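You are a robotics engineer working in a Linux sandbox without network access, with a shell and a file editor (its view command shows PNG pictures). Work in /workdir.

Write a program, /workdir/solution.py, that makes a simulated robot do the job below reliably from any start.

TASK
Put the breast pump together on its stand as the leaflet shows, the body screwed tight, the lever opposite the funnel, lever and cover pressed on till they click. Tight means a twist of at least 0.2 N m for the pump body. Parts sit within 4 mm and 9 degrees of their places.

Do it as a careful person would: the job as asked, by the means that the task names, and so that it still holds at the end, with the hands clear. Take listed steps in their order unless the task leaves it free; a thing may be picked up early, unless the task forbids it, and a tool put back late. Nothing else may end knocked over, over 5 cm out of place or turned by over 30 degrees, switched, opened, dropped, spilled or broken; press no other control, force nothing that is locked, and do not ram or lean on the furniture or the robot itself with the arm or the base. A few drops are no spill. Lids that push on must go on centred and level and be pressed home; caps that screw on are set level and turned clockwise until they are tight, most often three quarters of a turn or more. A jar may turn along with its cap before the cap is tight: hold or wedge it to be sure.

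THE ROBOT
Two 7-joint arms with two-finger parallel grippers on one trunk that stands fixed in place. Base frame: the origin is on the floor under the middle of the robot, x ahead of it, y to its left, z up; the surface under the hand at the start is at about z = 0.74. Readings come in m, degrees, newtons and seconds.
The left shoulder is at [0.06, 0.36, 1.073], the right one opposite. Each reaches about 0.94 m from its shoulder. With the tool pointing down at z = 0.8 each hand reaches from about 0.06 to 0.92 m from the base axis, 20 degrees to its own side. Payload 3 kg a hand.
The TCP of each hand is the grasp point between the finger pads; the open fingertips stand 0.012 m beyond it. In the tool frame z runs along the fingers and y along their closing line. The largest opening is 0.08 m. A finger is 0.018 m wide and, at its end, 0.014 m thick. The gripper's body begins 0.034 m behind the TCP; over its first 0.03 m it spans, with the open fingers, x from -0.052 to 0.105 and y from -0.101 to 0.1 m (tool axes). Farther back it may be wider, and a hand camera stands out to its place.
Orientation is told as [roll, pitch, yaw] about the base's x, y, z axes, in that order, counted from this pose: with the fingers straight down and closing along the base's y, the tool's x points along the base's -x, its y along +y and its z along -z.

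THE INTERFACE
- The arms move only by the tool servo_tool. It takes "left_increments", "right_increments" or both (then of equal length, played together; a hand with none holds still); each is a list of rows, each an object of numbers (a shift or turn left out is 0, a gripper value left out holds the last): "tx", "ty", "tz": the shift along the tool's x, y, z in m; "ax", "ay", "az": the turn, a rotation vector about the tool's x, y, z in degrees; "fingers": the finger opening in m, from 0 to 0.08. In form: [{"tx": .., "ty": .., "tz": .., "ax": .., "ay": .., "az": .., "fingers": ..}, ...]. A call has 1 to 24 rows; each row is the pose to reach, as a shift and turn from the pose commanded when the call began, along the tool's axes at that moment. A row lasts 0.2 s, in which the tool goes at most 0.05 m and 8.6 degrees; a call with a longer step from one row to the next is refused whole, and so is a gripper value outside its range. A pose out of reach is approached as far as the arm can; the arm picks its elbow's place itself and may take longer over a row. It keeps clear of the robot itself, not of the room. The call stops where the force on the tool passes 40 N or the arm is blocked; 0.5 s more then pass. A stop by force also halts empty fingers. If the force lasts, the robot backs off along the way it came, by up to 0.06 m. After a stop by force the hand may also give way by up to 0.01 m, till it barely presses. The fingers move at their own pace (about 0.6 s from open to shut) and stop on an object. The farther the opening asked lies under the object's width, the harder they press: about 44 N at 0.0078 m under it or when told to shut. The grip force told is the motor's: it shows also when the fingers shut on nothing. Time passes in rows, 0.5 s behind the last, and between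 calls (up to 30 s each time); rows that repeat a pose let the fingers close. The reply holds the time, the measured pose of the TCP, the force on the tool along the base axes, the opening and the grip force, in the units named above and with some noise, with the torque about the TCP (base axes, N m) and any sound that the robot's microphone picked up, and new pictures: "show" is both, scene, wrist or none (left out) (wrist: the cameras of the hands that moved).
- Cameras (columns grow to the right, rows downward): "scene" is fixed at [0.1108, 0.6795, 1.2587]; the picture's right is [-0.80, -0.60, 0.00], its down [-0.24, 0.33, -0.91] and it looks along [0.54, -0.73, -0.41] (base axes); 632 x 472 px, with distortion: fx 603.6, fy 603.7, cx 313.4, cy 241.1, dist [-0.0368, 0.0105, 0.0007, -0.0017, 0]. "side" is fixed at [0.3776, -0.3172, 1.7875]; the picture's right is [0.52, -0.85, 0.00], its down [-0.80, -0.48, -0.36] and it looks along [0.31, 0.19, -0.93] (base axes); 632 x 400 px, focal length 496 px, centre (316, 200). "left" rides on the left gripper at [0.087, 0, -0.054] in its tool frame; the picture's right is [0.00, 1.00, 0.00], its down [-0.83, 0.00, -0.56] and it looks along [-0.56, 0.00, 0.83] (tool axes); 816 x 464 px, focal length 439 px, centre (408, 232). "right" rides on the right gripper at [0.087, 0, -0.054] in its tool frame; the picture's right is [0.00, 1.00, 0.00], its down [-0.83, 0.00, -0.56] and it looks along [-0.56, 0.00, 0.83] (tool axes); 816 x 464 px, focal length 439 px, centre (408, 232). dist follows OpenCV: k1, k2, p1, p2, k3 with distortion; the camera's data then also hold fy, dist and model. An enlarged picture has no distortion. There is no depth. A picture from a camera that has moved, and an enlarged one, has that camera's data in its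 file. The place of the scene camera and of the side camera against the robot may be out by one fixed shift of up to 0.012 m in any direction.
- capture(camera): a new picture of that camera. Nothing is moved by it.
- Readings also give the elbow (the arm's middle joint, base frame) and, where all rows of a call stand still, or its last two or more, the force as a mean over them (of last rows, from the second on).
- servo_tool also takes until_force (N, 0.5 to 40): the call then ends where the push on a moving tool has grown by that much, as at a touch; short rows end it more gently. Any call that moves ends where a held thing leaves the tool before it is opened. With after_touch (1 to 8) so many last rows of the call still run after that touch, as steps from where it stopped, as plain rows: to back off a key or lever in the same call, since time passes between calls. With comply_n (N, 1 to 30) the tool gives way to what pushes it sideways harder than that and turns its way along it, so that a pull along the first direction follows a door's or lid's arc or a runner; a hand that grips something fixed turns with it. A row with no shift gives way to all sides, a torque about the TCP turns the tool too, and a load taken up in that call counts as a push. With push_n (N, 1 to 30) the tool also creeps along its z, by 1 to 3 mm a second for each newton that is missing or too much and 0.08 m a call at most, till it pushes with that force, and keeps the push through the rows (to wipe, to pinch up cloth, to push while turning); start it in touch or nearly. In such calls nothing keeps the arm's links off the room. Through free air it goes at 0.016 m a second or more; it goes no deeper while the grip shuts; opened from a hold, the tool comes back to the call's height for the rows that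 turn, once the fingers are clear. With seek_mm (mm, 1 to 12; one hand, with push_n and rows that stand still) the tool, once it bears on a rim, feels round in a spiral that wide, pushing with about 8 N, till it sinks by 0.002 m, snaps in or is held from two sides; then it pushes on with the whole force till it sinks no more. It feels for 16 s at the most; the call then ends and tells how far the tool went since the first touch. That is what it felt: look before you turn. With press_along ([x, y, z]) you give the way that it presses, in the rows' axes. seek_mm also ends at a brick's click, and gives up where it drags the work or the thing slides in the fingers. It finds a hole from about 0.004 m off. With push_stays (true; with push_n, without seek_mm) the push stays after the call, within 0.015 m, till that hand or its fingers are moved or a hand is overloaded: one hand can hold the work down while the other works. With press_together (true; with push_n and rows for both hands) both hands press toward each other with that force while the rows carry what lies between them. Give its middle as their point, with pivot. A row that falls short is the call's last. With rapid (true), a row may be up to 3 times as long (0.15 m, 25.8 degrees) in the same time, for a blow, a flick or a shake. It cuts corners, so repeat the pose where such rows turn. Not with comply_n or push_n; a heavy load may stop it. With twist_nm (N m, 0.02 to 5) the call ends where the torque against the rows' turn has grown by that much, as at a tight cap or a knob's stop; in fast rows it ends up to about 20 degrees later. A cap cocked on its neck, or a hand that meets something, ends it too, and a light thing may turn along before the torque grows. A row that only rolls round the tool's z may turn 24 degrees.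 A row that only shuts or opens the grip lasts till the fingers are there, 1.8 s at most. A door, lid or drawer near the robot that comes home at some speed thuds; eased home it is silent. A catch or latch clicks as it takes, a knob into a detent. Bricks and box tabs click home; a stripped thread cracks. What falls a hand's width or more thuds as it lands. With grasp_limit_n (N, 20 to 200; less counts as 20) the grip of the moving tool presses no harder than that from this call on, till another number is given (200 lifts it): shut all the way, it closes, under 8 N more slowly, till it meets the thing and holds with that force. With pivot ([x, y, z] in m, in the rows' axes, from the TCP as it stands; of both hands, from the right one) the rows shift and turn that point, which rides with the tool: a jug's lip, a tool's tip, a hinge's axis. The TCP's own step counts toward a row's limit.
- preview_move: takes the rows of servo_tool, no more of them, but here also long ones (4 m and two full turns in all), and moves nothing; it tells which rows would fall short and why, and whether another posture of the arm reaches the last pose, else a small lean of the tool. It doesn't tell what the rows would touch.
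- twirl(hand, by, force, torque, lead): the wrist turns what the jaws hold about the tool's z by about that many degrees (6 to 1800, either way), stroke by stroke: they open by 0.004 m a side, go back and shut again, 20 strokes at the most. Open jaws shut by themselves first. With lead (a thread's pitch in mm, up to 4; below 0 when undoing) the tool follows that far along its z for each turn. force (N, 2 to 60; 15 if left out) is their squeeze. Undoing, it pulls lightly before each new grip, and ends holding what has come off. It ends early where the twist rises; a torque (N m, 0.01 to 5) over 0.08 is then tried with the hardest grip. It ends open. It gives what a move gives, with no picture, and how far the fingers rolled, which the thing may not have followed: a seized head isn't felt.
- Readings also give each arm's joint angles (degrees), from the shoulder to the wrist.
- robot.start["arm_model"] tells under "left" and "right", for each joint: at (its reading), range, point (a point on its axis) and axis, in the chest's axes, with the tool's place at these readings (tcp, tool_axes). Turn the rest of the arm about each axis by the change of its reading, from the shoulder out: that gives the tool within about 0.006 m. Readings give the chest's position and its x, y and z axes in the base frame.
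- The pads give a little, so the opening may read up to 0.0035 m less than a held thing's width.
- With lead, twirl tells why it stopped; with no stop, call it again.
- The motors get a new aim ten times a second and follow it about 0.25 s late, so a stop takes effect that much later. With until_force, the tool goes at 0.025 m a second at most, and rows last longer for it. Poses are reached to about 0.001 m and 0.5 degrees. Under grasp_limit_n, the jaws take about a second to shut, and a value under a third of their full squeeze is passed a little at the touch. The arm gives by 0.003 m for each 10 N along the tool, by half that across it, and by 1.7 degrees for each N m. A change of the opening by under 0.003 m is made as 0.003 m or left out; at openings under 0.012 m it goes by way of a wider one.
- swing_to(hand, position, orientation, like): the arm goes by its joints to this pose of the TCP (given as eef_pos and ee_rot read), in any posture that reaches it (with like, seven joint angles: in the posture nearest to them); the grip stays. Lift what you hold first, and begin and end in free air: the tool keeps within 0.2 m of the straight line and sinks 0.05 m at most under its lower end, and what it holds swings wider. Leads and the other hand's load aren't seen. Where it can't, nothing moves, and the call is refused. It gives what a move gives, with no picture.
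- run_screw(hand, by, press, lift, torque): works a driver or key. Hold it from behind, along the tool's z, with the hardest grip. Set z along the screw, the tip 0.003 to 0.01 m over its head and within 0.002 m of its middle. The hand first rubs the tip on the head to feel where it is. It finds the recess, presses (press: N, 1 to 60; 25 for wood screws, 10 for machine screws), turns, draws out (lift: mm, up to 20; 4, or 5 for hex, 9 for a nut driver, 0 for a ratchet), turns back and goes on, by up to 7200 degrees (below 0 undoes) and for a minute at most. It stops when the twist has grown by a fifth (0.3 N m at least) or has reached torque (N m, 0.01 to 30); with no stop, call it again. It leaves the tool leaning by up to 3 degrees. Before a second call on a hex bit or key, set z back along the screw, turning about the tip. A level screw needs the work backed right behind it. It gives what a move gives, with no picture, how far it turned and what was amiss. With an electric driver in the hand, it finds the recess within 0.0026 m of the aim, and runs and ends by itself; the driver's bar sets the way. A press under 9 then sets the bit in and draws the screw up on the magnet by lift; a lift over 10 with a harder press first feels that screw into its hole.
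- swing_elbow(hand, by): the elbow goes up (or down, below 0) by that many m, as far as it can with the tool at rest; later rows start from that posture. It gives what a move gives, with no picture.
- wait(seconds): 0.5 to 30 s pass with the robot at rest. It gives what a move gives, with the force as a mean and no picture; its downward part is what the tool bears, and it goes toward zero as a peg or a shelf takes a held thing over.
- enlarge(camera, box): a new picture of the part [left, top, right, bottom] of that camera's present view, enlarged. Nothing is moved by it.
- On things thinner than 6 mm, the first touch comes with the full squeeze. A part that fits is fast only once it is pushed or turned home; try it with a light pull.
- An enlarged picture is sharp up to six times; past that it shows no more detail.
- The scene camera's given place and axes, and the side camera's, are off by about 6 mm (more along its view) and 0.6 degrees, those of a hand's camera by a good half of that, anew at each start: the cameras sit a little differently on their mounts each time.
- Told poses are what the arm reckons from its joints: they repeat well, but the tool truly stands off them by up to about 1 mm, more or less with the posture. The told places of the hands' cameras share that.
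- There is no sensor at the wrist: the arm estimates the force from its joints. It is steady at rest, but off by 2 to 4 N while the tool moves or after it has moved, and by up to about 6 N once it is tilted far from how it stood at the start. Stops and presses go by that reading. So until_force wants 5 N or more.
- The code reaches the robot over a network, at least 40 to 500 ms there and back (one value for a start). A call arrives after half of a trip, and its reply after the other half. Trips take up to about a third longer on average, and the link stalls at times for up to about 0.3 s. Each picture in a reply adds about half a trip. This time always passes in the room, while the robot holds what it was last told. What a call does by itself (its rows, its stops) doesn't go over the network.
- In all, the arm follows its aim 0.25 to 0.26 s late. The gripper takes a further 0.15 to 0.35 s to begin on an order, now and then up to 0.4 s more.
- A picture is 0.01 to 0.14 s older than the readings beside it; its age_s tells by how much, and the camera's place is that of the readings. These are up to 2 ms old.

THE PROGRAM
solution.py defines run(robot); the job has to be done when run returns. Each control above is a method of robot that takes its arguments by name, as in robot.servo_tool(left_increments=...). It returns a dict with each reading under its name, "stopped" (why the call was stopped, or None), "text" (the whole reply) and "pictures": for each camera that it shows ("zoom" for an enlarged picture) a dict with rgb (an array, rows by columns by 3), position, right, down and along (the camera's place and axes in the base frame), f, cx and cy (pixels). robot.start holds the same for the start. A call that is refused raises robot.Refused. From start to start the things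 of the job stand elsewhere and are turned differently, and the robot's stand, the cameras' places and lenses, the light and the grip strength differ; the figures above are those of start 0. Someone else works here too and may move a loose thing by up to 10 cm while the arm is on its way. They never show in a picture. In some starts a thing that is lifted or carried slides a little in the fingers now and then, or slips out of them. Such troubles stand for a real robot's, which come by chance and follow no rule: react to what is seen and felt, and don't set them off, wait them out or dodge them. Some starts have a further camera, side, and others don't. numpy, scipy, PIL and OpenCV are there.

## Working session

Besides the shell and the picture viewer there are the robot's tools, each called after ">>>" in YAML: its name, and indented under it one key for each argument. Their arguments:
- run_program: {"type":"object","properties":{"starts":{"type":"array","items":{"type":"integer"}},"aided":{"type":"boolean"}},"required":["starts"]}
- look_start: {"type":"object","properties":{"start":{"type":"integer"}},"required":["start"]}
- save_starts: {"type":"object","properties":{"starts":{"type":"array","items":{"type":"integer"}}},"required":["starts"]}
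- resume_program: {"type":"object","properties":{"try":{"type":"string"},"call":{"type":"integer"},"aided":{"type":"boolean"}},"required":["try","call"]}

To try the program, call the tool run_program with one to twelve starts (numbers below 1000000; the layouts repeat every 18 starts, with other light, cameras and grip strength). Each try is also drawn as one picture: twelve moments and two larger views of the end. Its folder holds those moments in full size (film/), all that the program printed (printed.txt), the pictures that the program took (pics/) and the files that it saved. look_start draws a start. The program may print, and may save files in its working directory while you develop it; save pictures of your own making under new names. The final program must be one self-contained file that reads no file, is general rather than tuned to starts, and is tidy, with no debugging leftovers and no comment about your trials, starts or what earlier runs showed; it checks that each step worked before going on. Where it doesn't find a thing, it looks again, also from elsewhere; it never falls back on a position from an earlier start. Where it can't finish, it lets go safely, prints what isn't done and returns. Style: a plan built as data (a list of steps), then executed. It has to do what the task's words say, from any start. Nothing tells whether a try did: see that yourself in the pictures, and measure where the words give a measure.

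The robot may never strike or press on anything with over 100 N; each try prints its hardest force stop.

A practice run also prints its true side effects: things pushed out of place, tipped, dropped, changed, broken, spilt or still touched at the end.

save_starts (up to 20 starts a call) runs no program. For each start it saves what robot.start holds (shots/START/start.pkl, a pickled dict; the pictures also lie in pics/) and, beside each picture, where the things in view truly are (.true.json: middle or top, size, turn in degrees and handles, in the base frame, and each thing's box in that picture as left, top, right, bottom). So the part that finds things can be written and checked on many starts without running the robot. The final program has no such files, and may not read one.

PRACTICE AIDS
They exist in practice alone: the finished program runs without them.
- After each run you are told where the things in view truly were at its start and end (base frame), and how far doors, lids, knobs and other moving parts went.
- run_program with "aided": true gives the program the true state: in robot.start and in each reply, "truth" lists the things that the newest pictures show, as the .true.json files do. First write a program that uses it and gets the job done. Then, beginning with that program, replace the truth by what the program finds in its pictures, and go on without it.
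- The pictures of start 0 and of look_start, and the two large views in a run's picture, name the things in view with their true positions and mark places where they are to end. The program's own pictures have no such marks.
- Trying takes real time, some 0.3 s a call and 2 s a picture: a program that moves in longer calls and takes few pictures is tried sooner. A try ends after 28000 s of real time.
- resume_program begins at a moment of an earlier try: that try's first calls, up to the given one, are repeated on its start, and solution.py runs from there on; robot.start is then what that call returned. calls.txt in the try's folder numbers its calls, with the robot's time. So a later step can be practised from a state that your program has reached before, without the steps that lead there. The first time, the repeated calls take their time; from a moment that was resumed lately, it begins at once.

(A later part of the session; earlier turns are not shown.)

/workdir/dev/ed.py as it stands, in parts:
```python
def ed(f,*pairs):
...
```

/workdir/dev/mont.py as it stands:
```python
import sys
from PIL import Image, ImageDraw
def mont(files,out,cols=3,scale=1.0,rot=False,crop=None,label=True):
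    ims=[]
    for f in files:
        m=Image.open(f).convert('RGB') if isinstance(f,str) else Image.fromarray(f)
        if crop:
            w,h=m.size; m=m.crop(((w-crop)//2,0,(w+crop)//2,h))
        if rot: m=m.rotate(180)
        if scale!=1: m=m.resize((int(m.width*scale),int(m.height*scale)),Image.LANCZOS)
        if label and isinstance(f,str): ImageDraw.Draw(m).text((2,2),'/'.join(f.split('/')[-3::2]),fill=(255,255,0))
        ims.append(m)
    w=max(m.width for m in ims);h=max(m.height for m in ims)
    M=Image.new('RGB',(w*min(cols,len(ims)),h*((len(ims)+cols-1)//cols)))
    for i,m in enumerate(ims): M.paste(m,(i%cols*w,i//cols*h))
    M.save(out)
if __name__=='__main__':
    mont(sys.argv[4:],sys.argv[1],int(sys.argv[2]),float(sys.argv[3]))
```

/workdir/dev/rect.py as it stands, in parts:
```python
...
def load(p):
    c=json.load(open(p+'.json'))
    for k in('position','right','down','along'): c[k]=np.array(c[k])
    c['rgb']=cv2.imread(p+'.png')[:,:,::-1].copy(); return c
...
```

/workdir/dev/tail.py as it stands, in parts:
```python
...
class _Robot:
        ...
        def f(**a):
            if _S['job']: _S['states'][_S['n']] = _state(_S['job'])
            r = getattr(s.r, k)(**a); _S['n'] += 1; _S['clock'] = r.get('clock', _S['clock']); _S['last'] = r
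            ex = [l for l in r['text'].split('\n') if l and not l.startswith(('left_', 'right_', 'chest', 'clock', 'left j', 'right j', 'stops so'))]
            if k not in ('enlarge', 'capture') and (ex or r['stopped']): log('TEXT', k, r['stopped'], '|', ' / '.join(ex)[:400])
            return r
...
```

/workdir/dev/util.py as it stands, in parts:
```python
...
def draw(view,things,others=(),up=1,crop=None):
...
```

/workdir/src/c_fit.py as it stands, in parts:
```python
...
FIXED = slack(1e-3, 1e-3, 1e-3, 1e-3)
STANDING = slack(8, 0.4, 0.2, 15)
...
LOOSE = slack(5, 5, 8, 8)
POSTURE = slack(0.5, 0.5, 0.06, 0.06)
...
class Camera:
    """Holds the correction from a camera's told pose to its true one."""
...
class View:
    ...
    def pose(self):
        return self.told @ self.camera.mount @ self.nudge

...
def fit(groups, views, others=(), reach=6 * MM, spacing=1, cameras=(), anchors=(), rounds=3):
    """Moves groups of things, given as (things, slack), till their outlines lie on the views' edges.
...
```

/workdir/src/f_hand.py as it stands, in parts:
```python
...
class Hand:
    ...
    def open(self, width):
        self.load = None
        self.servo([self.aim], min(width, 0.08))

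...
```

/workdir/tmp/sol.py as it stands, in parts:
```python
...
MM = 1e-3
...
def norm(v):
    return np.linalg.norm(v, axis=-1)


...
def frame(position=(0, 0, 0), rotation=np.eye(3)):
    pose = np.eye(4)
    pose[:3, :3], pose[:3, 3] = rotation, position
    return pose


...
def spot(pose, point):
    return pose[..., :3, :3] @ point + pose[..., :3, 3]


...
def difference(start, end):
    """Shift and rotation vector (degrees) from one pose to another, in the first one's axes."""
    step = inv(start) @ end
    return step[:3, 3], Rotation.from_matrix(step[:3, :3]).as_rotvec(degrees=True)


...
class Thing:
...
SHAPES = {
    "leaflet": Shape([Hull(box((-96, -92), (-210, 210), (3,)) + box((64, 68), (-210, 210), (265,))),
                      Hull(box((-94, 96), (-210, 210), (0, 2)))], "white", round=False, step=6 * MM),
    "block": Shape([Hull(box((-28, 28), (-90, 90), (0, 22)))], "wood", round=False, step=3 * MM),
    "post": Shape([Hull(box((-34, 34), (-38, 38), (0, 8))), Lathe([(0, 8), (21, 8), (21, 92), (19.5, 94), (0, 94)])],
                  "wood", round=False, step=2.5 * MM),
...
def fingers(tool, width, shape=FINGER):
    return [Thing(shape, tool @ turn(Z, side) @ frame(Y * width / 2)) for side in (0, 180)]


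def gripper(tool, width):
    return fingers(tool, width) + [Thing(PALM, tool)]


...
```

```bash
cd /workdir && cat src/h_fetch.py src/i_job.py src/z_plan.py
```

```text
# ------------------------------------------------------------------ getting a part into the right hand

def runs(costs):
    """For each grasp, the least cost among those that differ from it only by the turn round the band."""
    return np.repeat(costs.reshape(-1, len(AROUND)).min(1), len(AROUND))


def eased(width):
    return np.minimum(width + 8 * MM, 0.08)


class Handling(Bench):
    def taking(self, hand, name, wanted=0):
        part, grasps = self.things[name], grasps_of(name)
        tools = part.pose @ grasps.poses
        slant, roll = angle(tools[:, :3, 2], -Z), np.abs(90 - angle(tools[:, :3, 1], Z))
        costs = np.where((slant < 62) & (roll < 30), (slant / 35) ** 2 + (roll / 20) ** 2, np.inf)
        costs += grasps.costs + np.where(np.isfinite(wanted), 0, np.inf)
        return self.appraise(hand, tools, opened(grasps.widths), costs, self.cloud(part))

    def setting(self, hand, name, goal, any_spin, costs):
        """What it costs, for each grasp, to set the part in its place."""
        grasps = grasps_of(name)
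        costs = self.appraise(hand, goal @ grasps.poses, eased(grasps.widths), costs, self.cloud(self.things[name]), 0)[1]
        return (runs(costs) if any_spin else costs) + grasps.costs

    def fetch(self, name, goal, any_spin, hands):
        """Returns one of the hands, holding the part so that it can bring it to its goal."""
        grasps = grasps_of(name)
        setting = {hand: self.setting(hand, name, goal, any_spin, grasps.seating) for hand in hands}
        choices = []
        for hand in hands:
            joints, costs = self.taking(hand, name, setting[hand])
            k = np.argmin(costs + setting[hand])
            choices.append((costs[k] + setting[hand][k], hand, k, joints[k], False))
        if min(choice[0] for choice in choices) > 12:
            for hand in hands:
                joints, costs = self.taking(hand.other, name)
                across = np.abs(grasps.poses[:, 2, 2] + 1) > 0.4
                for k in [k for k in np.argsort(costs) if np.isfinite(costs[k]) and across[k]][:120]:
                    taken = self.alongside(name, grasps.poses[k], grasps.widths[k], setting[hand]).min()
                    choices.append((4 + costs[k] + taken, hand.other, k, joints[k], True))
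        cost, hand, k, joints, pass_on = min(choices, key=lambda choice: choice[0])
        log("fetch", name, hand.name, cost, pass_on, grasps.widths[k], grasps.poses[k][:3, 3] * 1000, grasps.poses[k][:3, 2], [s.min() for s in setting.values()])
        if not np.isfinite(cost):
            raise Setback(f"no way to take the {name} to its place")
        self.pick(hand, self.things[name], grasps.poses[k], grasps.widths[k], joints)
        if pass_on:
            self.hand_over(hand, name, setting[hand.other])
        return hand.other if pass_on else hand

    def pick(self, hand, part, grasp, width, joints):
        self.travel(hand, backed(part.pose @ grasp, HOVER), joints, opened(width))
        self.inspect(hand, part)
        self.close_on(hand, part.pose @ grasp, width)
        hand.take_on(part)
        hand.move(frame(0.012 * Z) @ hand.aim, 6 * MM)
        hand.move(frame(0.05 * Z) @ hand.aim, 0.02)
        self.check_load(hand)

    def close_on(self, hand, tool, width):
        hand.move(backed(tool, 0.04), opening=opened(width))
        stopped = hand.slide(tool, 5 * MM, until_force=14)
        if stopped and not close_to(hand.tool, tool, 3, 3):
            raise Setback(f"the {hand.name} hand met something on its way to a part")
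        hand.grip()
        log("grip", hand.width * 1000, width * 1000, difference(tool, hand.tool)[0] * 1000)
        if not 0.6 * width - 2 * MM < hand.width < width + 9 * MM:
            hand.open(opened(width))
            raise Setback(f"the {hand.name} hand didn't get hold of a part")

    def check_load(self, hand, views=()):
        """Measures how the load sits in the fingers."""
        part, tool = hand.load, hand.tool
        if hand.width < 2 * MM:
            raise Setback("a part has slipped out of the fingers")
        views = [hand.zoom(part.points), *views]
        slips = [np.eye(4)] + [turn(tool[:3, 1], tilt, tool[:3, 3]) for tilt in (-12, 12, -25, 25, -45, 45)]
        slips += [frame(sign * 6 * MM * tool[:3, k]) for k in (0, 2) for sign in (-1, 1)]
        slips += [turn(tool[:3, k], tilt, tool[:3, 3]) for k in (0, 2) for tilt in (-15, 15)]
        support = refit([part], LOOSE, views, self.things.values(), slips)
        log("in hand", support, difference(hand.hold, inv(hand.tool) @ part.pose)[0] * 1000, difference(hand.hold, inv(hand.tool) @ part.pose)[1], shot(views, [part], self))
        hand.take_on(part)
        return support

    def alongside(self, name, held, width, costs):
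        """Adds to the grasps' costs how near they bring the gripper to one that holds the part already."""
        grasps, costs = grasps_of(name), np.where(costs < costs.min() + 3, costs, np.inf)
        holder = thinned(np.vstack([thing.points for thing in gripper(held, width)]), 7 * MM)
        for back in (0, 0.03):
            live = np.isfinite(costs)
            room = finger_room(backed(grasps.poses[live], back), opened(grasps.widths[live]), holder).min(0)
            costs[live] += np.where(room > 6 * MM, 6 * np.exp(-np.abs(room) / 0.008), np.inf)
        return costs

    def meeting(self, giver, grasp):
        """Where the giver holds its load out so that the other hand can take it by the grasp."""
        taker, held = giver.other, inv(giver.hold)
        across = unit(held[:3, 2] - grasp[:3, 2])
        shared = unit(np.cross(across, np.cross(held[:3, 2] + grasp[:3, 2] + 0.01 * held[:3, 0], across)))
        local = inv(frame(giver.load.shape.centre, np.c_[np.cross(across, shared), across, shared]))
        level = frame(rotation=np.c_[giver.side * X, -giver.side * Y, -Z])
        turns = np.array([turn(Z, yaw) @ turn(X, roll) @ turn(Y, pitch) @ level @ local
                          for yaw, roll, pitch in box((-30, 0, 30), (-25, 0, 25), (-50, -25, 0, 20))])
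        obstacles = cKDTree(self.cloud())
        spots = [spot_ for spot_ in box((0.44, 0.53, 0.62), (-0.18, -0.09, 0, 0.09, 0.18), (0.9, 0.97, 1.08))
                 if obstacles.query(spot_)[0] > 0.11]
        poses = np.concatenate([frame(spot_) @ turns for spot_ in spots])
        tools = poses @ held, poses @ grasp
        (giving, one), (taking, two) = giver.arm.solve(tools[0]), taker.arm.solve(tools[1])
        costs = one + two + taker.arm.solve(backed(tools[1], HOVER), taking)[1] / 4 + 8 * poses[:, 2, 3]
        for k in np.argsort(costs)[:min(600, np.isfinite(costs).sum())]:
            gaps = norm(giver.arm.spheres(giving[[k]])[0, :, None] - taker.arm.spheres(taking[[k]])[0])
            if ((gaps - Arm.RADII - Arm.RADII[:, None]).min() > 0.04 and self.clearances(giver, giving[[k]], obstacles) > 0.045
                    and self.clearances(taker, taking[[k]], obstacles) > 0.045):
                log("meeting", costs[k], poses[k][:3, 3], giving[k], taking[k])
                return tools[0][k], giving[k], taking[k]
        raise Setback("no place for the hands to meet")

    def hand_over(self, giver, name, setting):
        taker, part, grasps = giver.other, giver.load, grasps_of(name)
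        costs = self.alongside(name, inv(giver.hold), giver.width, setting)
        k = np.argmin(costs)
        log("hand over", costs[k], setting[k], grasps.poses[k][:3, 0])
        if not np.isfinite(costs[k]):
            raise Setback(f"the {name} can't be passed on as it is held")
        tool, giving, taking = self.meeting(giver, grasps.poses[k])
        self.travel(giver, tool, giving)
        giver.busy = True
        self.travel(taker, backed(part.pose @ grasps.poses[k], HOVER), taking, opened(grasps.widths[k]))
        if self.check_load(giver, [taker.zoom(part.points, play=POSTURE)]) < 0.3:
            raise Setback(f"the {name} isn't seen in the hand")
        self.close_on(taker, part.pose @ grasps.poses[k], grasps.widths[k])
        giver.open(opened(giver.width))
        taker.take_on(part)
        giver.busy = False
        giver.move(backed(giver.aim, HOVER), 0.02)
        self.check_load(taker, [giver.zoom(part.points, play=POSTURE)])


# ------------------------------------------------------------------ putting the parts together

class Assembly(Handling):
    def push(self, hand, direction, force, unloaded, farthest=0.03, click=False):
        """Leans along a direction till the arm bears that force, or till a click. Tells whether it clicked."""
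        self.heard, start = "", hand.aim[:3, 3]
        for _ in range(20):
            missing = force - (unloaded - hand.force) @ direction
            log("push", force - missing, (hand.tool[:3, 3] - start) @ direction * 1000, hand.force - unloaded)
            if abs(missing) < 2 or (click and "click" in self.heard) or (hand.tool[:3, 3] - start) @ direction > farthest:
                break
            goal = frame(np.clip(0.3 * missing, -8, 3) * MM * direction) @ hand.aim
            if hand.servo(straight(hand.aim, goal, 2 * MM) + [goal] * 2):
                break
        return "click" in self.heard

    def let_go(self, hand, width):
        hand.open(eased(width))
        hand.slide(backed(hand.aim, 0.02), 0.01)
        hand.move(backed(hand.aim, HOVER - 0.02))
        hand.busy = False

    def free_spot(self, part, room):
        """A place on the table that both arms reach well, with room round it."""
        spots = np.vstack([part.centre[:2], np.mgrid[0.38:0.76:0.01, -0.26:0.27:0.01].reshape(2, -1).T])
        free = cKDTree(self.cloud(part)[:, :2]).query(spots)[0]
        inland = ndimage.map_coordinates(self.table_top, ((spots - CORNER) / CELL).T[::-1], order=0)
        reach = np.max([norm(spots - hand.arm.points[0, :2]) for hand in self.hands], axis=0)
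        merit = (np.minimum(free, room) + 0.3 * np.minimum(inland, 0.15) - 1.5 * norm(spots - (0.55, 0)) ** 2
                 - 3 * np.maximum(reach - 0.73, 0) - (np.minimum(free, inland) < part.shape.radius + 0.015))
        merit[0] += 0.025
        return spots[np.argmax(merit)]

    def bring(self, hand, goal, any_spin, bias=0):
        """The tool's pose that puts the load at its goal, and the posture just before it."""
        tools = np.array([goal @ turn(Z, spin) @ inv(hand.hold) for spin in (AROUND if any_spin else [0])])
        joints, costs = self.appraise(hand, tools, eased(hand.width), np.zeros(len(tools)), self.cloud(), -3 * MM)
        costs += np.abs(joints - hand.joints).max(1) / 300 + bias * joints[:, 6] * hand.arm.roll / 100
        k = np.argmin(costs)
        if not np.isfinite(costs[k]):
            raise Setback("a part can't be brought to its place as it is held")
        return tools[k], joints[k]

    def set_out(self, name):
        """Sets the stand where both hands can work on it."""
        part = self.things[name]
        goal = frame(np.r_[self.free_spot(part, 0.15), TABLE])
        log("spot", goal[:3, 3], part.centre)
        if norm((goal - part.pose)[:2, 3]) > 5 * MM or part.pose[2, 2] < 0.99:
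            hand = self.fetch(name, goal, True, self.hands)
            tool, joints = self.bring(hand, goal, True)
            self.travel(hand, frame(0.07 * Z) @ tool, joints)
            unloaded = hand.force
            hand.move(frame(0.012 * Z) @ tool, 0.015)
            hand.slide(tool, 4 * MM, until_force=14)
            self.push(hand, -Z, 3, unloaded, 6 * MM)
            self.let_go(hand, hand.width + 2 * MM)
            part.pose = frame(np.r_[part.centre[:2], TABLE])
            self.inspect(hand, part)
        self.pump.append(name)

    def measure(self, hand, watched, focus):
        """Fits the load and the pump to close views from both hands."""
        part, tops = hand.load, self.built(1) or self.built()
        points = np.vstack([thing.points for thing in tops])
        points = np.vstack([points[norm(points - focus) < 0.06], part.points])
        views = [hand.zoom(points, 6 * MM)] + ([hand.other.zoom(points, play=POSTURE)] if watched else [])
        own = [Thing(t.shape, t.pose) for t in [part] + tops]  # dev
        fit([(own[:1], LOOSE), (own[1:], slack(3, 0.7, 1, 8))], views[:1], [t for t in self.things.values() if t not in tops + [part]])  # dev
        was = tops[-1].pose  # dev
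        result = fit([([part], LOOSE), (tops[::-1], slack(3, 0.7, 1, 8))], views, self.things.values())
        log("measure", np.array(list(result.values())).ravel(), "pump", (tops[-1].pose - was)[:3, 3] * 1000, angle(tops[-1].pose[:3, 2], Z), "own", (own[0].pose - part.pose - own[-1].pose + tops[-1].pose)[:3, 3] * 1000, shot(views, [part] + tops, self))
        hand.take_on(part)
        seen = [result[thing][0] for thing in tops if result[thing][1] > 0.1]
        if result[part][0] < 0.3 or max(seen, default=0) < 0.3:
            raise Setback("the pump or the held part isn't where it was")

    def insert(self, name, onto, seat, depth, short=0, force=4, click=False, bias=0):
        """Fetches a part, lines it up over its seat and puts it in."""
        part, any_spin = self.things[name], name != "lever"

        def goal(out=0):
            return self.things[onto].pose @ seat @ frame(out * MM * Z)

        hand = self.fetch(name, goal(short), any_spin, self.hands)
        tool, joints = self.bring(hand, goal(short), any_spin, bias)
        axis = goal()[:3, 2]
        line = np.array([frame(out * MM * axis) @ tool for out in (depth, 0, depth + 50)])
        postures = hand.arm.solve(line, joints)[0]
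        self.travel(hand, line[2], postures[2])
        hand.busy = True
        watched = self.watch(hand.other, carry(goal(depth / 2), part.shape.points), postures)
        hand.move(frame(-(short + 32) * MM * axis) @ line[2])
        for lap in range(5):
            self.measure(hand, watched, goal(depth)[:3, 3])
            axis = goal()[:3, 2]
            change = frame(goal(depth + 7)[:3, 3] - part.pose[:3, 3]) @ turn_onto(part.pose[:3, 2], axis, part.pose[:3, 3])
            if not any_spin:
                change = goal(depth + 7) @ inv(part.pose)
            log("line up", difference(part.pose, change @ part.pose)[0] * 1000, difference(part.pose, change @ part.pose)[1])
            if lap and close_to(part.pose, change @ part.pose, 1.5, 2):
                break
            hand.slide(change @ hand.aim, 6 * MM)
        else:
            raise Setback(f"the {name} can't be lined up")
        unloaded, home = hand.force, frame(-(depth + 7 - short) * MM * axis) @ change @ hand.aim
        hand.servo([change @ hand.aim] + straight(change @ hand.aim, home, 4 * MM), until_force=15)
        log("in", (inv(goal()) @ part.pose)[:3, 3] * 1000, hand.force - unloaded)
        if force:
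            clicked = self.push(hand, -axis, force, unloaded, click=click)
            log("pushed", clicked, (inv(goal()) @ part.pose)[:3, 3] * 1000)
            self.push(hand, -axis, 2, unloaded)
        log("eased", (inv(goal()) @ part.pose)[:3, 3] * 1000)
        self.let_go(hand, hand.width + 2 * MM)
        points = np.vstack([part.points, self.things[onto].points])
        views = [hand.zoom(points)] + ([hand.other.zoom(points, play=POSTURE)] if watched else [])
        tops = self.built(1) or self.built()
        result = fit([([part], slack(2, 3, 3, 8)), (tops[::-1], slack(2, 0.7, 1, 8))], views, self.things.values(), 4 * MM)
        log("seated", name, np.array(list(result.values())).ravel(), (inv(goal()) @ part.pose)[:3, 3] * 1000, angle(goal()[:3, 2], part.pose[:3, 2]), shot(views, [part] + tops, self))
        self.pump.append(name)


def above(height):
    return frame(height * MM * Z)


PLAN = [
    ("set_out", "stand", {}),
    ("insert", "bottle", dict(onto="stand", seat=above(12), depth=34)),
    ("insert", "valve", dict(onto="bottle", seat=above(82), depth=12)),
    ("insert", "body", dict(onto="bottle", seat=above(87), depth=19)),
]


def run(robot):
    job = Assembly(robot)
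    job.survey()
    for action, name, options in PLAN:
        getattr(job, action)(name, **options)
```

```bash
cd /workdir && cat dev/tail.py dev/build.py dev/ed.py dev/see.py dev/util.py
```

```text
# ---- dev harness
import pickle, time, traceback, base64, zlib, os
np.set_printoptions(precision=2, suppress=True, linewidth=250, legacy='1.25')
_S = dict(n=0, clock=0, shots=0, t0=time.time(), job=None, states={})
_f = open('log.txt', 'w')
def _fmt(x):
    if isinstance(x, (float, np.floating)) or (isinstance(x, np.ndarray) and x.ndim == 0): return '%.3g' % x
    if isinstance(x, (list, tuple)): return '(' + ' '.join(map(_fmt, x)) + ')'
    if isinstance(x, np.ndarray): return '[' + ' '.join('%g' % round(v, 1 if abs(x).max() > 1.5 else 2) for v in x.ravel()) + ']'
    if isinstance(x, dict): return ' '.join(k + _fmt(v) for k, v in x.items())
    return str(x)
def log(*a): print('#%d %.0fs' % (_S['n'], _S['clock']), *map(_fmt, a), file=_f, flush=True)
def shot(views, things, job):
    ims = []
    for v in views:
        im = np.array(v.picture['rgb'])
        for t in things:
            tr = Trace(t, v, list(job.things.values()), 2 * MM)
            if len(tr.local):
                for p, s in zip(tr.pixels.round().astype(int), tr.support()): im[p[1]-1:p[1]+2, p[0]-1:p[0]+2] = (0, 255, 0) if s > .4 else (255, 0, 0)
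        ims.append(cv2.resize(im, (816, 464))[::-1, ::-1])
    name = 'v%03d.jpg' % _S['n']; cv2.imwrite(name, np.hstack(ims)[..., ::-1]); return name
def _state(j):
    return dict(things={n: t.pose for n, t in j.things.items()}, pump=list(j.pump), extra={k: getattr(j, k) for k in getattr(j, 'KEEP', ())},
                hands=[dict(aim=h.aim, mount=h.camera.mount, hold=h.hold, busy=h.busy, load=[n for n, t in j.things.items() if t is h.load]) for h in j.hands])
class _Robot:
    def __init__(s, r): s.r = r; s.Refused = r.Refused; s.start = r.start
    def __getattr__(s, k):
        def f(**a):
            if _S['job']: _S['states'][_S['n']] = _state(_S['job'])
            r = getattr(s.r, k)(**a); _S['n'] += 1; _S['clock'] = r.get('clock', _S['clock']); _S['last'] = r
            ex = [l for l in r['text'].split('\n') if l and not l.startswith(('left_', 'right_', 'chest', 'clock', 'left j', 'right j', 'stops so'))]
            if k not in ('enlarge', 'capture') and (ex or r['stopped']): log('TEXT', k, r['stopped'], '|', ' / '.join(ex)[:400])
            return r
        return f
_init = Bench.__init__
def _new(self, robot):
    _init(self, robot); _S['job'] = self
    if RESUME:
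        st = RESUME['state']; self.things = {n: Thing(SHAPES[n], p) for n, p in st['things'].items()}; self.pump = st['pump']
        for k, v in st['extra'].items(): setattr(self, k, v)
        top = np.zeros(CELLS[::-1]); top[50:520, 50:300] = 1; self.table_top = ndimage.distance_transform_edt(top) * CELL
        for h, d in zip(self.hands, st['hands']):
            h.aim, h.camera.mount, h.hold, h.busy = d['aim'], d['mount'], d['hold'], d['busy']
            h.load = self.things[d['load'][0]] if d['load'] else None
        self.call('capture', camera='left')
Bench.__init__ = _new
_run = run
def run(robot):
    r = _Robot(robot)
    if RESUME:
        r.start = RESUME['start']; _S['n'] = RESUME['n']
        for h in ('left', 'right'): r.start['pictures'][h]['rgb'] = np.zeros((464, 816, 3), np.uint8)
    try: (EXPERIMENT or _run)(r)
    except BaseException: log(traceback.format_exc()); print(traceback.format_exc()[-500:])
    if _S['job']: _S['states'][_S['n']] = _state(_S['job'])
    st = {k: v for k, v in r.start.items() if k not in ('pictures', 'truth', 'text')}
    st['pictures'] = {h: {k: v for k, v in r.start['pictures'][h].items() if k != 'rgb'} for h in ('left', 'right')}
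    pickle.dump((st, _S['states']), open('states.pkl', 'wb')); log('END real', time.time() - _S['t0'], 'cpu', time.process_time())
RESUME = None
EXPERIMENT = None
"""build.py [-r try call] [-e experiment.py] | final"""
import sys,glob,pickle,base64,zlib,re
src=''.join(open(f).read() for f in sorted(glob.glob('/workdir/src/[a-z]_*.py'))); a=sys.argv[1:]
if a==['final']:
    src=''.join(l for l in src.splitlines(True) if not re.match(r'\s*log\(',l) and not l.rstrip().endswith('# dev'))
else:
    src+=open('/workdir/dev/tail.py').read()
    if '-r' in a:
        t,n=a[a.index('-r')+1],int(a[a.index('-r')+2]); st,S=pickle.load(open(f'/workdir/runs/{t}/states.pkl','rb'))
        src+='RESUME = pickle.loads(zlib.decompress(base64.b64decode(%r)))\n'%base64.b64encode(zlib.compress(pickle.dumps(dict(start=st,state=S[n],n=n))))
    if '-e' in a: src+=open(a[a.index('-e')+1]).read()
compile(src,'s','exec'); open('/workdir/solution.py','w').write(src); print(len(src.splitlines()),'lines')
def ed(f,*pairs):
    import glob
    f=glob.glob('/workdir/src/'+f+'_*.py')[0] if len(f)==1 else f
    s=open(f).read()
    for a,b in zip(pairs[::2],pairs[1::2]):
        if isinstance(a,tuple):
            i=s.index(a[0]); j=s.index(a[1],i) if a[1] else len(s); s=s[:i]+b+s[j:]
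        else:
            assert s.count(a)==1,(s.count(a),a); s=s.replace(a,b)
    open(f,'w').write(s)
import sys,os,cv2,numpy as np,glob
from mont import mont
ims=[]
for a in sys.argv[1:]:
    t,ns=a.split(':')
    for n in ns.split(','):
        f=f'runs/{t}/v{int(n):03d}.jpg' if n.isdigit() else sorted(glob.glob(f'runs/{t}/{n}'))[-1]
        im=cv2.imread(f)[...,::-1]
        for k in range(0,im.shape[1],816):
            m=np.ascontiguousarray(im[:,k:k+816]);cv2.putText(m,f'{t} {n}',(5,22),0,.7,(255,255,0),2);ims.append(m)
mont(ims,'tmp/a.png',3 if len(ims)>4 else 2,.62 if len(ims)>4 else .8)
import sys,glob,pickle,types,json,time
sys.path.insert(0,'/workdir/dev')
from mont import mont
import rect
def source(pat='[a-y]_*.py'): return ''.join(open(f).read() for f in sorted(glob.glob('/workdir/src/'+pat)))
open('/workdir/tmp/sol.py','w').write(source()+'\nLOG=[]\ndef log(*a): LOG.append(a)\n'); sys.path.insert(0,'/workdir/tmp')
import sol
from sol import *
np.set_printoptions(precision=2,suppress=True,linewidth=200)
def short(n): return n.split()[-1]
def truth(s): return {short(k):v for k,v in rect.truth(s%18).items()}
def draw(view,things,others=(),up=1,crop=None):
    im=cv2.resize(np.ascontiguousarray(view.picture['rgb']),None,fx=up,fy=up,interpolation=cv2.INTER_CUBIC)
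    P=[]
    for t in things:
        tr=Trace(t,view,list(things)+list(others),2*MM)
        if not len(tr.local): continue
        for p,s in zip(tr.pixels,tr.support()):
            q=((p+.5)*up-.5).round().astype(int); im[q[1]:q[1]+2,q[0]:q[0]+2]=(0,255,0) if s>.4 else (255,0,0);P.append(q)
    if crop and P:
        c=(np.min(P,0)+np.max(P,0))/2; h=max(np.ptp(P,axis=0).max()*1.15,40)
        im=cv2.resize(cv2.getRectSubPix(im,(int(h),int(h)),tuple(map(float,c))),(crop,crop),interpolation=cv2.INTER_AREA if h>crop else cv2.INTER_CUBIC)
    return im
def true_poses(n,t):
    sh=SHAPES[n]; c=np.array(t['centre'])
    if t['tilt']<3:
        yaw=t['yaw']+(180 if n=='body' else 90)
        T=turn(Z,yaw); p=c-spot(T,sh.centre); p[2]=t['foot_top_z'][0]; return [frame(p)@T]
    out=[]
    for r in sh.rests:
        if abs(angle(r[:3,2],Z)-t['tilt'])<8:
            for flip in ((180,) if n=='body' else (0,180)):
                T=turn(Z,t['yaw']+flip-bearing(r[:3,0]))@r; out.append(frame([c[0],c[1],TABLE])@T)
    return out
def tool_of(r,h): return frame(r[h+'_eef_pos'],Rotation.from_euler('xyz',r[h+'_ee_rot'],degrees=True).as_matrix()@np.diag([-1.,1,-1]))
def load9(s):
    out=pickle.load(open(f'runs/009_start{s}/survey.pkl','rb'));Zs,F=pickle.load(open(f'runs/009_start{s}/zooms.pkl','rb'))
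    for z in Zs+F: z[-1]['rgb']=cv2.imdecode(z[-1]['rgb'],1)
    return out,Zs,F
def loadb(s):
    P,M,N=pickle.load(open('tmp/bundle.pkl','rb'))[s]
    out,Zs,F=load9(s); cams={h:Camera(M[h]) for h in HANDS}
    th={n:Thing(SHAPES[n],p) for n,p in P.items()}
    zv=[(short(n),View(p,cams[h],fingers(tool_of(out[k],h),.08))) for k,h,n,p in Zs]
    for (n,v),g in zip(zv,N): v.nudge=g
    wide=[View(out[k]['pictures'][h],cams[h],fingers(tool_of(out[k],h),.08)) for k in range(1,5) for h in HANDS]
    return th,zv,wide,cams,out,F
def world(s):
    T=truth(s); W={n:Thing(SHAPES[n],true_poses(n,t)[0]) for n,t in T.items()}
    if 'leaflet' not in W: W['leaflet']=Thing(SHAPES['leaflet'],frame((.97,.1,TABLE)))
    return W
```

```bash
cd /workdir && cat runs/010_start0/log.txt | cut -c1-330; ls runs/010_start0 | head -50; cat runs/010_start0/calls.txt | cut -c1-100 | tail -30
```

```text
#24 27s find ((leaflet (0.685 0.859) True))
#24 27s find ((block (0.735 0.975) True) (post (0.473 0.978) True) (stand (0.586 0.968) True))
#24 27s find ((bottle (0.618 0.939) True) (valve (0.552 0.921) True) (valve (0.485 0.842) False) (valve (0.386 0.888) False) (body (0.67 0.917) True) (diaphragm (0.578 0.931) True) (stem (0.66 0.926) True) (lever (0.725 0.929) True) (funnel (0.373 0.918) True) (cushion (0.577 0.971) True) (cover (0.678 0.924) True))
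#24 27s survey leaflet(961 33 874 1) block(610 176 751 0) stand(570 -150 764 0) post(691 -370 788 0) lever(850 -370 760 93) cover(508 129 752 0) body(748 -177 760 89) stem(672 -267 763 0) bottle(725 51 787 0) cushion(728 204 762 0) diaphragm(609 -32 752 0) valve(851 -230 752 0) funnel(781 315 770 0) (([0 0 0] [-0.11 -0.02 0.28])
#24 27s spot [0.44 -0.04 0.74] [0.57 -0.15 0.76]
#24 27s fetch stand left 0.507 False 0.064 [-0 0 38.5] [0 -0 -1] (0.241 0.343)
#28 48s inspect 0.702 [569.5 -150.5 764.5] v028.jpg
#31 54s grip 63.9 64 [-0.43 0.48 -0.05]
#34 56s in hand 0.719 [0.74 0.01 0.46] [-0.7 -0.54 -0] v034.jpg
#37 61s push 8.5 -2.32 [-2.8 2.8 8.5]
#38 62s push 4.23 -2.52 [-1.6 -0.2 4.2]
#43 66s inspect 0.706 [440.4 -39.9 764.4] v043.jpg
#43 66s fetch bottle left 0.34 False 0.037 [0 0 92] [-0 -0 -1] (0.193 0.278)
#46 70s inspect 0.758 [724 50.6 787] v046.jpg
#49 74s grip 33 37 [-0.13 0.07 -0.44]
#52 77s in hand 0.513 [-0.4 -7.7 -8] [-2.4 0.5 -0] v052.jpg
#53 80s watch right 0.414 [0.54 -0.22 1.01] [-0 -20.7 120.1]
#57 84s measure [0.39 0.88 0.73 0.77] pump [-0.06 0.33 -0.17] 0.202 own [-0.5 -0.9 -3.8] v057.jpg
#57 84s line up [-0.4 -3.5 -11.2] [-1.18 0.24 -0]
#60 85s measure [0.38 0.88 0.71 0.74] pump [-0.12 -0.25 0.21] 0.189 own [-0.3 -1 -3.7] v060.jpg
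#60 85s line up [-0.46 0.35 0.49] [0.11 0.14 -0]
#61 88s in [0.2 -0.15 0.31] [-1.2 1.1 -0.4]
#61 88s push -0.405 -0.298 [-1.2 1.1 -0.4]
#62 90s push -0.323 1.1 [-1.2 0.64 -0.32]
#63 91s push -0.95 2.3 [-0.55 -0.1 -0.95]
#64 92s push -0.221 4.1 [-0.88 0.05 -0.22]
#65 93s push 0.886 4.6 [-0.6 -2.2 0.9]
#66 94s push -1.25 5.9 [-1.7 -2.8 -1.3]
#67 96s push 0.919 7.4 [-1.4 -0.2 0.92]
#68 97s push -0.106 8.4 [-1.34 1.43 -0.1]
#69 98s push -0.443 9.5 [-0.73 0.66 -0.44]
#70 99s push 1.97 9.6 [-1.1 0.5 2]
#71 100s push 4.05 9.6 [-0.9 -0.7 4]
#71 100s pushed False [0.4 0.1 -9.6]
#71 100s push 4.05 -2.38 [-0.9 -0.7 4]
#72 102s push 4.1 -2.38 [-0.9 -0.7 4.1]
#73 103s push 2.35 -2.38 [-1.3 0.2 2.4]
#73 103s eased [0.3 0.2 -9.6]
#78 106s seated bottle [0.54 0.75 0.74 0.84] [0 1.9 -8.5] 1.54 v078.jpg
#78 106s fetch valve right 2.08 False 0.016 [-2.1 -0.6 28.2] [0.25 0.07 -0.97] (0.225 0.334)
#81 110s inspect 0.864 [850.6 -230.1 751.7] v081.jpg
#84 115s grip 14.6 16 [-0.07 0.08 -0.47]
#87 117s in hand 0.831 [0.18 0.33 0.87] [-0.04 -0.07 0.01] v087.jpg
#89 126s posture [-1.6 8 37.5 135.9 16.9 40.9 -112.1] [32.3 6.5 3.8 135.5 23.4 42.3 -116.9] ([-0 -0 0] [0.01 -0.05 -0.25])
#90 128s watch left 1.79 [0.51 0.21 0.95] [-0 -40.7 -104.9]
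#94 133s measure [0.74 0.76 0.48 0.7] pump [-0.93 -0.52 -0.92] 0.428 own [-0.02 -0.23 -1.47] v094.jpg
#94 133s line up [1.2 -0.9 -10.8] [-0.36 0.36 -0]
#97 135s measure [0.77 0.77 0.49 0.63] pump [0.46 -0.26 -0.25] 0.241 own [0.31 -0.38 -0.53] v097.jpg
#97 135s line up [-0.02 -0.44 0.04] [-0.23 0.52 -0]
#98 137s TEXT servo_tool stopped in row 6 (right hand): the force on the tool passed its limit at 40 N (the readings are from after the stop); the commanded pose is now the measured one | stopped in row 6 (right hand): the force on the tool passed its limit at 40 N (the readings are from after the stop); the commanded pose is no
#98 137s in [1.6 0.6 5.8] [-2.1 -1.3 4.7]
#98 137s push 4.69 0 [-2.1 -1.3 4.7]
#98 137s pushed False [1.6 0.6 5.8]
#98 137s push 4.69 0 [-2.1 -1.3 4.7]
#99 138s push 1.31 -0.399 [-1.8 -0.9 1.3]
#99 138s eased [1.2 0 6.2]
#104 142s seated valve [0.77 0.86 0.52 0.54] [0.4 -1 8] 0.561 v104.jpg
#104 142s fetch body right 5.03 True 0.0468 [-0.9 -3.4 8.5] [0.26 0.97 0] (0.156 0.218)
#107 148s inspect 0.792 [747.5 -177 759.5] v107.jpg
#110 153s grip 45.6 46.8 [-0.22 0.44 0.96]
#113 155s in hand 0.617 [-1.1 0.12 0.55] [0.69 0.62 -1.03] v113.jpg
#113 155s hand over 0.724 0.156 [-0.71 -0.71 -0]
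#113 155s meeting 8.12 [0.5 0.16 0.89] [44.9 29 5.1 112.4 3.9 19.3 -15.4] [-7.5 27.4 5.8 116.3 50.9 89.5 0.4]
#118 167s in hand 0.686 [0.26 -0.16 0.07] [-0.17 0.22 0.28] v118.jpg
#121 172s grip 49.3 50 [0.18 0.38 -0.41]
#125 175s in hand 0.767 [0.25 0.04 -0.38] [-0.04 -0.25 0.45] v125.jpg
#129 187s watch right 1.04 [0.5 -0.23 1.08] [-0 -20.7 105.1]
#130 191s posture [75.6 -31.3 -61 134.6 -7.4 60.8 -83.2] [9.3 -14 -0.7 133.8 22.7 64.5 -107.1] ([-0 0 -0] [0.11 -0.13 -0.06])
#134 195s measure [0.69 0.92 0.61 0.46 0.51 0.52] pump [0.63 -0.44 0.28] 0.369 own [-0.16 0.16 0.19] v134.jpg
#134 195s line up [-0.4 0.3 -10.9] [0.46 0.22 0]
#137 196s measure [0.69 0.9 0.58 0.34 0.53 0.51] pump [-0.31 0.38 -0.38] 0.698 own [0.04 -0.28 -0.12] v137.jpg
#137 196s line up [0.08 -0.26 -0.25] [0.23 -0.23 0]
#138 199s TEXT servo_tool stopped in row 8 (left hand): the force on the tool changed by as much as was asked; the commanded pose now lies on the row's line, as far along as the tool got | stopped in row 8 (left hand): the force on the tool changed by as much as was asked; the commanded pose now lies on the row's line, as far al
#138 199s in [0.1 -0.8 8.7] [-0.1 -1.7 0.4]
#138 199s push 0.382 0 [-0.1 -1.7 0.4]
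#139 200s push 1.83 -0.00826 [1.5 0.7 1.8]
#140 201s push 3.8 -0.00731 [1.2 0.7 3.8]
#140 201s pushed False [0.1 -0.7 8.7]
#140 201s push 3.8 -1.74 [1.2 0.7 3.8]
#140 201s eased [0.1 -0.7 8.7]
#147 206s seated body [0.67 1 0 0 0.66 0.28] [-0 -0.5 7.7] 0.984 v147.jpg
#147 206s END real 202 cpu 24.3
calls.txt
film
film.png
log.txt
pics
printed.txt
solution.py
states.pkl
v028.jpg
v034.jpg
v043.jpg
v046.jpg
v052.jpg
v057.jpg
v060.jpg
v078.jpg
v081.jpg
v087.jpg
v094.jpg
v097.jpg
v104.jpg
v107.jpg
v113.jpg
v118.jpg
v125.jpg
v134.jpg
v137.jpg
v147.jpg
118 167.0 s enlarge
119 168.1 s servo_tool
120 170.6 s servo_tool
121 172.2 s servo_tool
122 173.4 s servo_tool
123 174.8 s servo_tool
124 174.9 s enlarge
125 175.1 s enlarge
126 180.0 s servo_tool
127 180.8 s servo_tool
128 185.4 s servo_tool
129 186.8 s servo_tool
130 191.0 s servo_tool
131 193.6 s swing_to
132 194.6 s servo_tool
133 194.7 s enlarge
134 194.9 s enlarge
135 196.1 s servo_tool
136 196.2 s enlarge
137 196.3 s enlarge
138 199.0 s servo_tool
139 200.2 s servo_tool
140 201.4 s servo_tool
141 202.8 s servo_tool
142 203.9 s servo_tool
143 204.9 s servo_tool
144 205.7 s servo_tool
145 206.5 s servo_tool
146 206.6 s enlarge
147 206.7 s enlarge
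```

```bash
cd /workdir && ls runs/010_start0/pics | head -80; ls start0/pics; ls tmp
```

```text
000_left.json
000_left.png
000_right.json
000_right.png
000_scene.json
000_scene.png
000_side.json
000_side.png
002_left.json
002_left.png
004_right.json
004_right.png
007_left.json
007_left.png
009_right.json
009_right.png
012_left.json
012_left.png
014_right.json
014_right.png
017_left.json
017_left.png
019_right.json
019_right.png
021_left.json
021_left.png
024_right.json
024_right.png
025_zoom.json
025_zoom.png
026_zoom.json
026_zoom.png
027_zoom.json
027_zoom.png
028_zoom.json
028_zoom.png
032_left.json
032_left.png
033_zoom.json
033_zoom.png
040_zoom.json
040_zoom.png
050_left.json
050_left.png
051_zoom.json
051_zoom.png
053_left.json
053_left.png
054_zoom.json
054_zoom.png
062_zoom.json
062_zoom.png
067_zoom.json
067_zoom.png
068_zoom.json
068_zoom.png
070_zoom.json
070_zoom.png
071_zoom.json
071_zoom.png
092_zoom.json
092_zoom.png
093_zoom.json
093_zoom.png
095_right.json
095_right.png
096_zoom.json
096_zoom.png
103_zoom.json
103_zoom.png
111_zoom.json
111_zoom.png
112_zoom.json
112_zoom.png
114_zoom.json
114_zoom.png
115_zoom.json
115_zoom.png
122_zoom.json
122_zoom.png
000_left.json
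000_left.png
000_right.json
000_right.png
000_scene.json
000_scene.png
000_side.json
000_side.png
a.png
b.png
bundle.pkl
m_scene0.png
m_scene1.png
m_side0.png
m_side1.png
o1
o2
r2.py
sol.py
tab.py
```

```bash
cd /workdir && rm -f tmp/a.png && python3 dev/see.py 010_start0:pics/062_zoom.png,pics/067_zoom.png,pics/068_zoom.png,pics/093_zoom.png
```

```text
(no output)
```

View /workdir/tmp/a.png

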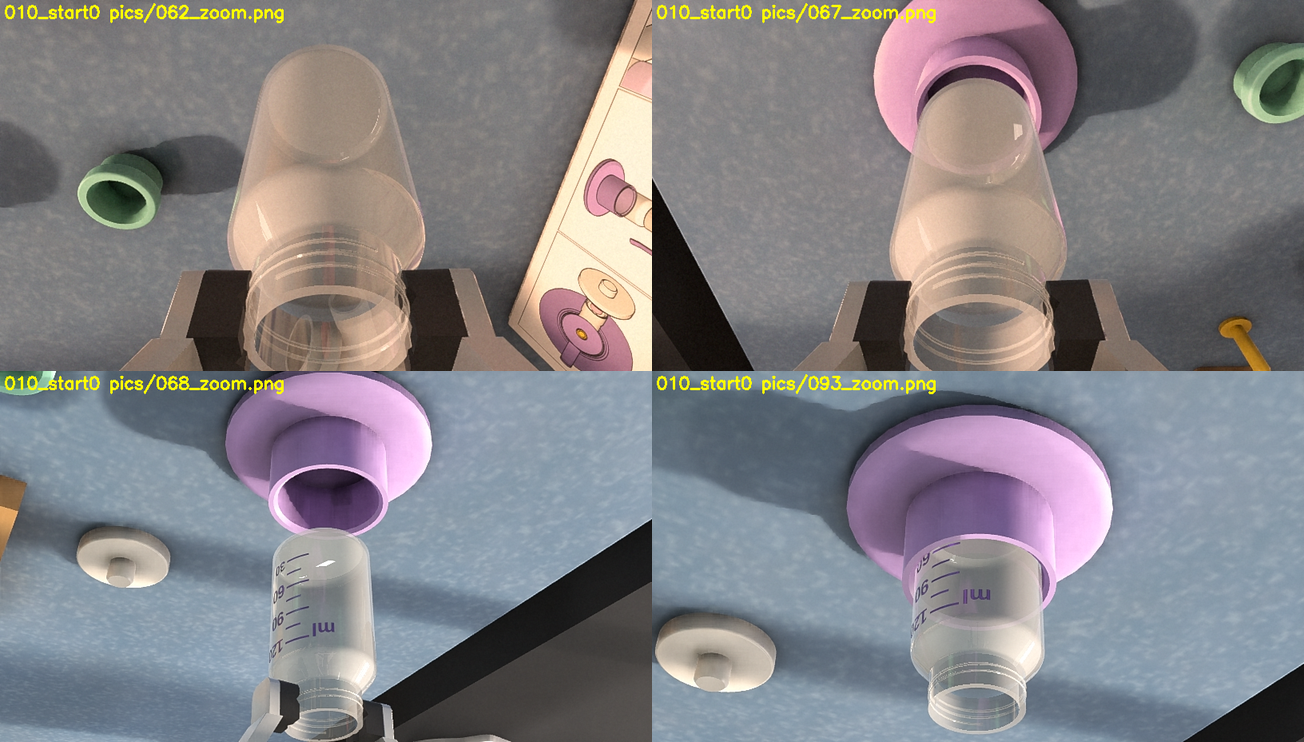

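```bash
cd /workdir && cat runs/010_start0/pics/062_zoom.json; echo; head -5 runs/010_start0/calls.txt; cat >> dev/util.py <<'EOF'
def replay(t):
    """call number -> picture dict, and the states"""
    st,S=pickle.load(open(f'runs/{t}/states.pkl','rb'))
    calls=[l.split() for l in open(f'runs/{t}/calls.txt') if l[0].isdigit()]
    ns=[int(c[0]) for c in calls if c[3] in('enlarge','capture')]
    fs=[f for f in sorted(glob.glob(f'runs/{t}/pics/*.png'),key=lambda f:int(f.split('/')[-1].split('_')[0])) if '/000_' not in f]
    return dict(zip(ns[-len(fs):],fs)),S,st
def view_at(R,n,play=FIXED):
    P,S,st=R; d=json.load(open(P[n][:-3]+'json')); d['rgb']=cv2.imread(P[n])[...,::-1].copy(); s=S[n-1]
    k=int(np.argmin([norm(spot(h['aim'],np.array([.087,0,-.054]))-d['position']) for h in s['hands']]))
    h,o=s['hands'][k],s['hands'][1-k]
    return View(d,Camera(h['mount']),fingers(h.get('tool',h['aim']),h.get('width',.035))+gripper(o.get('tool',o['aim']),o.get('width',.035)),play)
def things_at(R,n): return {k:Thing(SHAPES[k],p) for k,p in R[1][n]['things'].items()}
EOF
cd dev && python3 - <<'EOF'
from ed import ed
ed('/workdir/dev/tail.py',"dict(aim=h.aim,","dict(aim=h.aim, tool=h.tool, width=h.width, joints=h.joints,")
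EOF
cd .. && cat > dev/t13.py <<'EOF'
from util import *
R=replay('010_start0')
ims=[]
for n in (52,):
    v=view_at(R,n); th=things_at(R,n-1); b=th['bottle']; p0=b.pose.copy()
    r=fit([([b],LOOSE)],[v],th.values(),1.5*MM,rounds=2); print(r[b],difference(p0,b.pose))
    ims.append(draw(v,[b],up=1.6))
th=things_at(R,77); th['bottle'].pose=th['stand'].pose@frame(12*MM*Z)
vs=[view_at(R,77),view_at(R,78,POSTURE)]; b=th['bottle'];p0=b.pose.copy()
for v in vs: v.blockers=[]
r=fit([([b],LOOSE),([th['stand']],STANDING)],vs,th.values(),1.5*MM,rounds=2); print(r[b],difference(p0,b.pose))
ims+=[draw(v,[b],[th['stand']],up=1.6) for v in vs]
ims=[im[:,300:1000] for im in ims]
mont(ims,'tmp/a.png',3,1)
EOF
rm -f tmp/a.png; python3 dev/t13.py
```

```text
{"position": [0.723, 0.137, 0.9473], "right": [1.0, 0.0038, 0.0024], "down": [0.0018, -0.8252, 0.5649], "along": [0.0041, -0.5648, -0.8252], "f": 550.1, "cx": 406.7, "cy": 173.1, "age_s": 0.051}
1 2.3 s servo_tool
2 2.4 s capture
3 4.9 s servo_tool
4 5.0 s capture
5 7.8 s servo_tool
(np.float64(0.43133490019252024), 0.7489878542510121) (array([ 0., -0., -0.]), array([ 1.76, -0.43,  0.01]))
(np.float64(0.7505120663399028), 0.8024193548387096) (array([ 0.,  0., -0.]), array([-0.23, -0.08,  0.  ]))
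```

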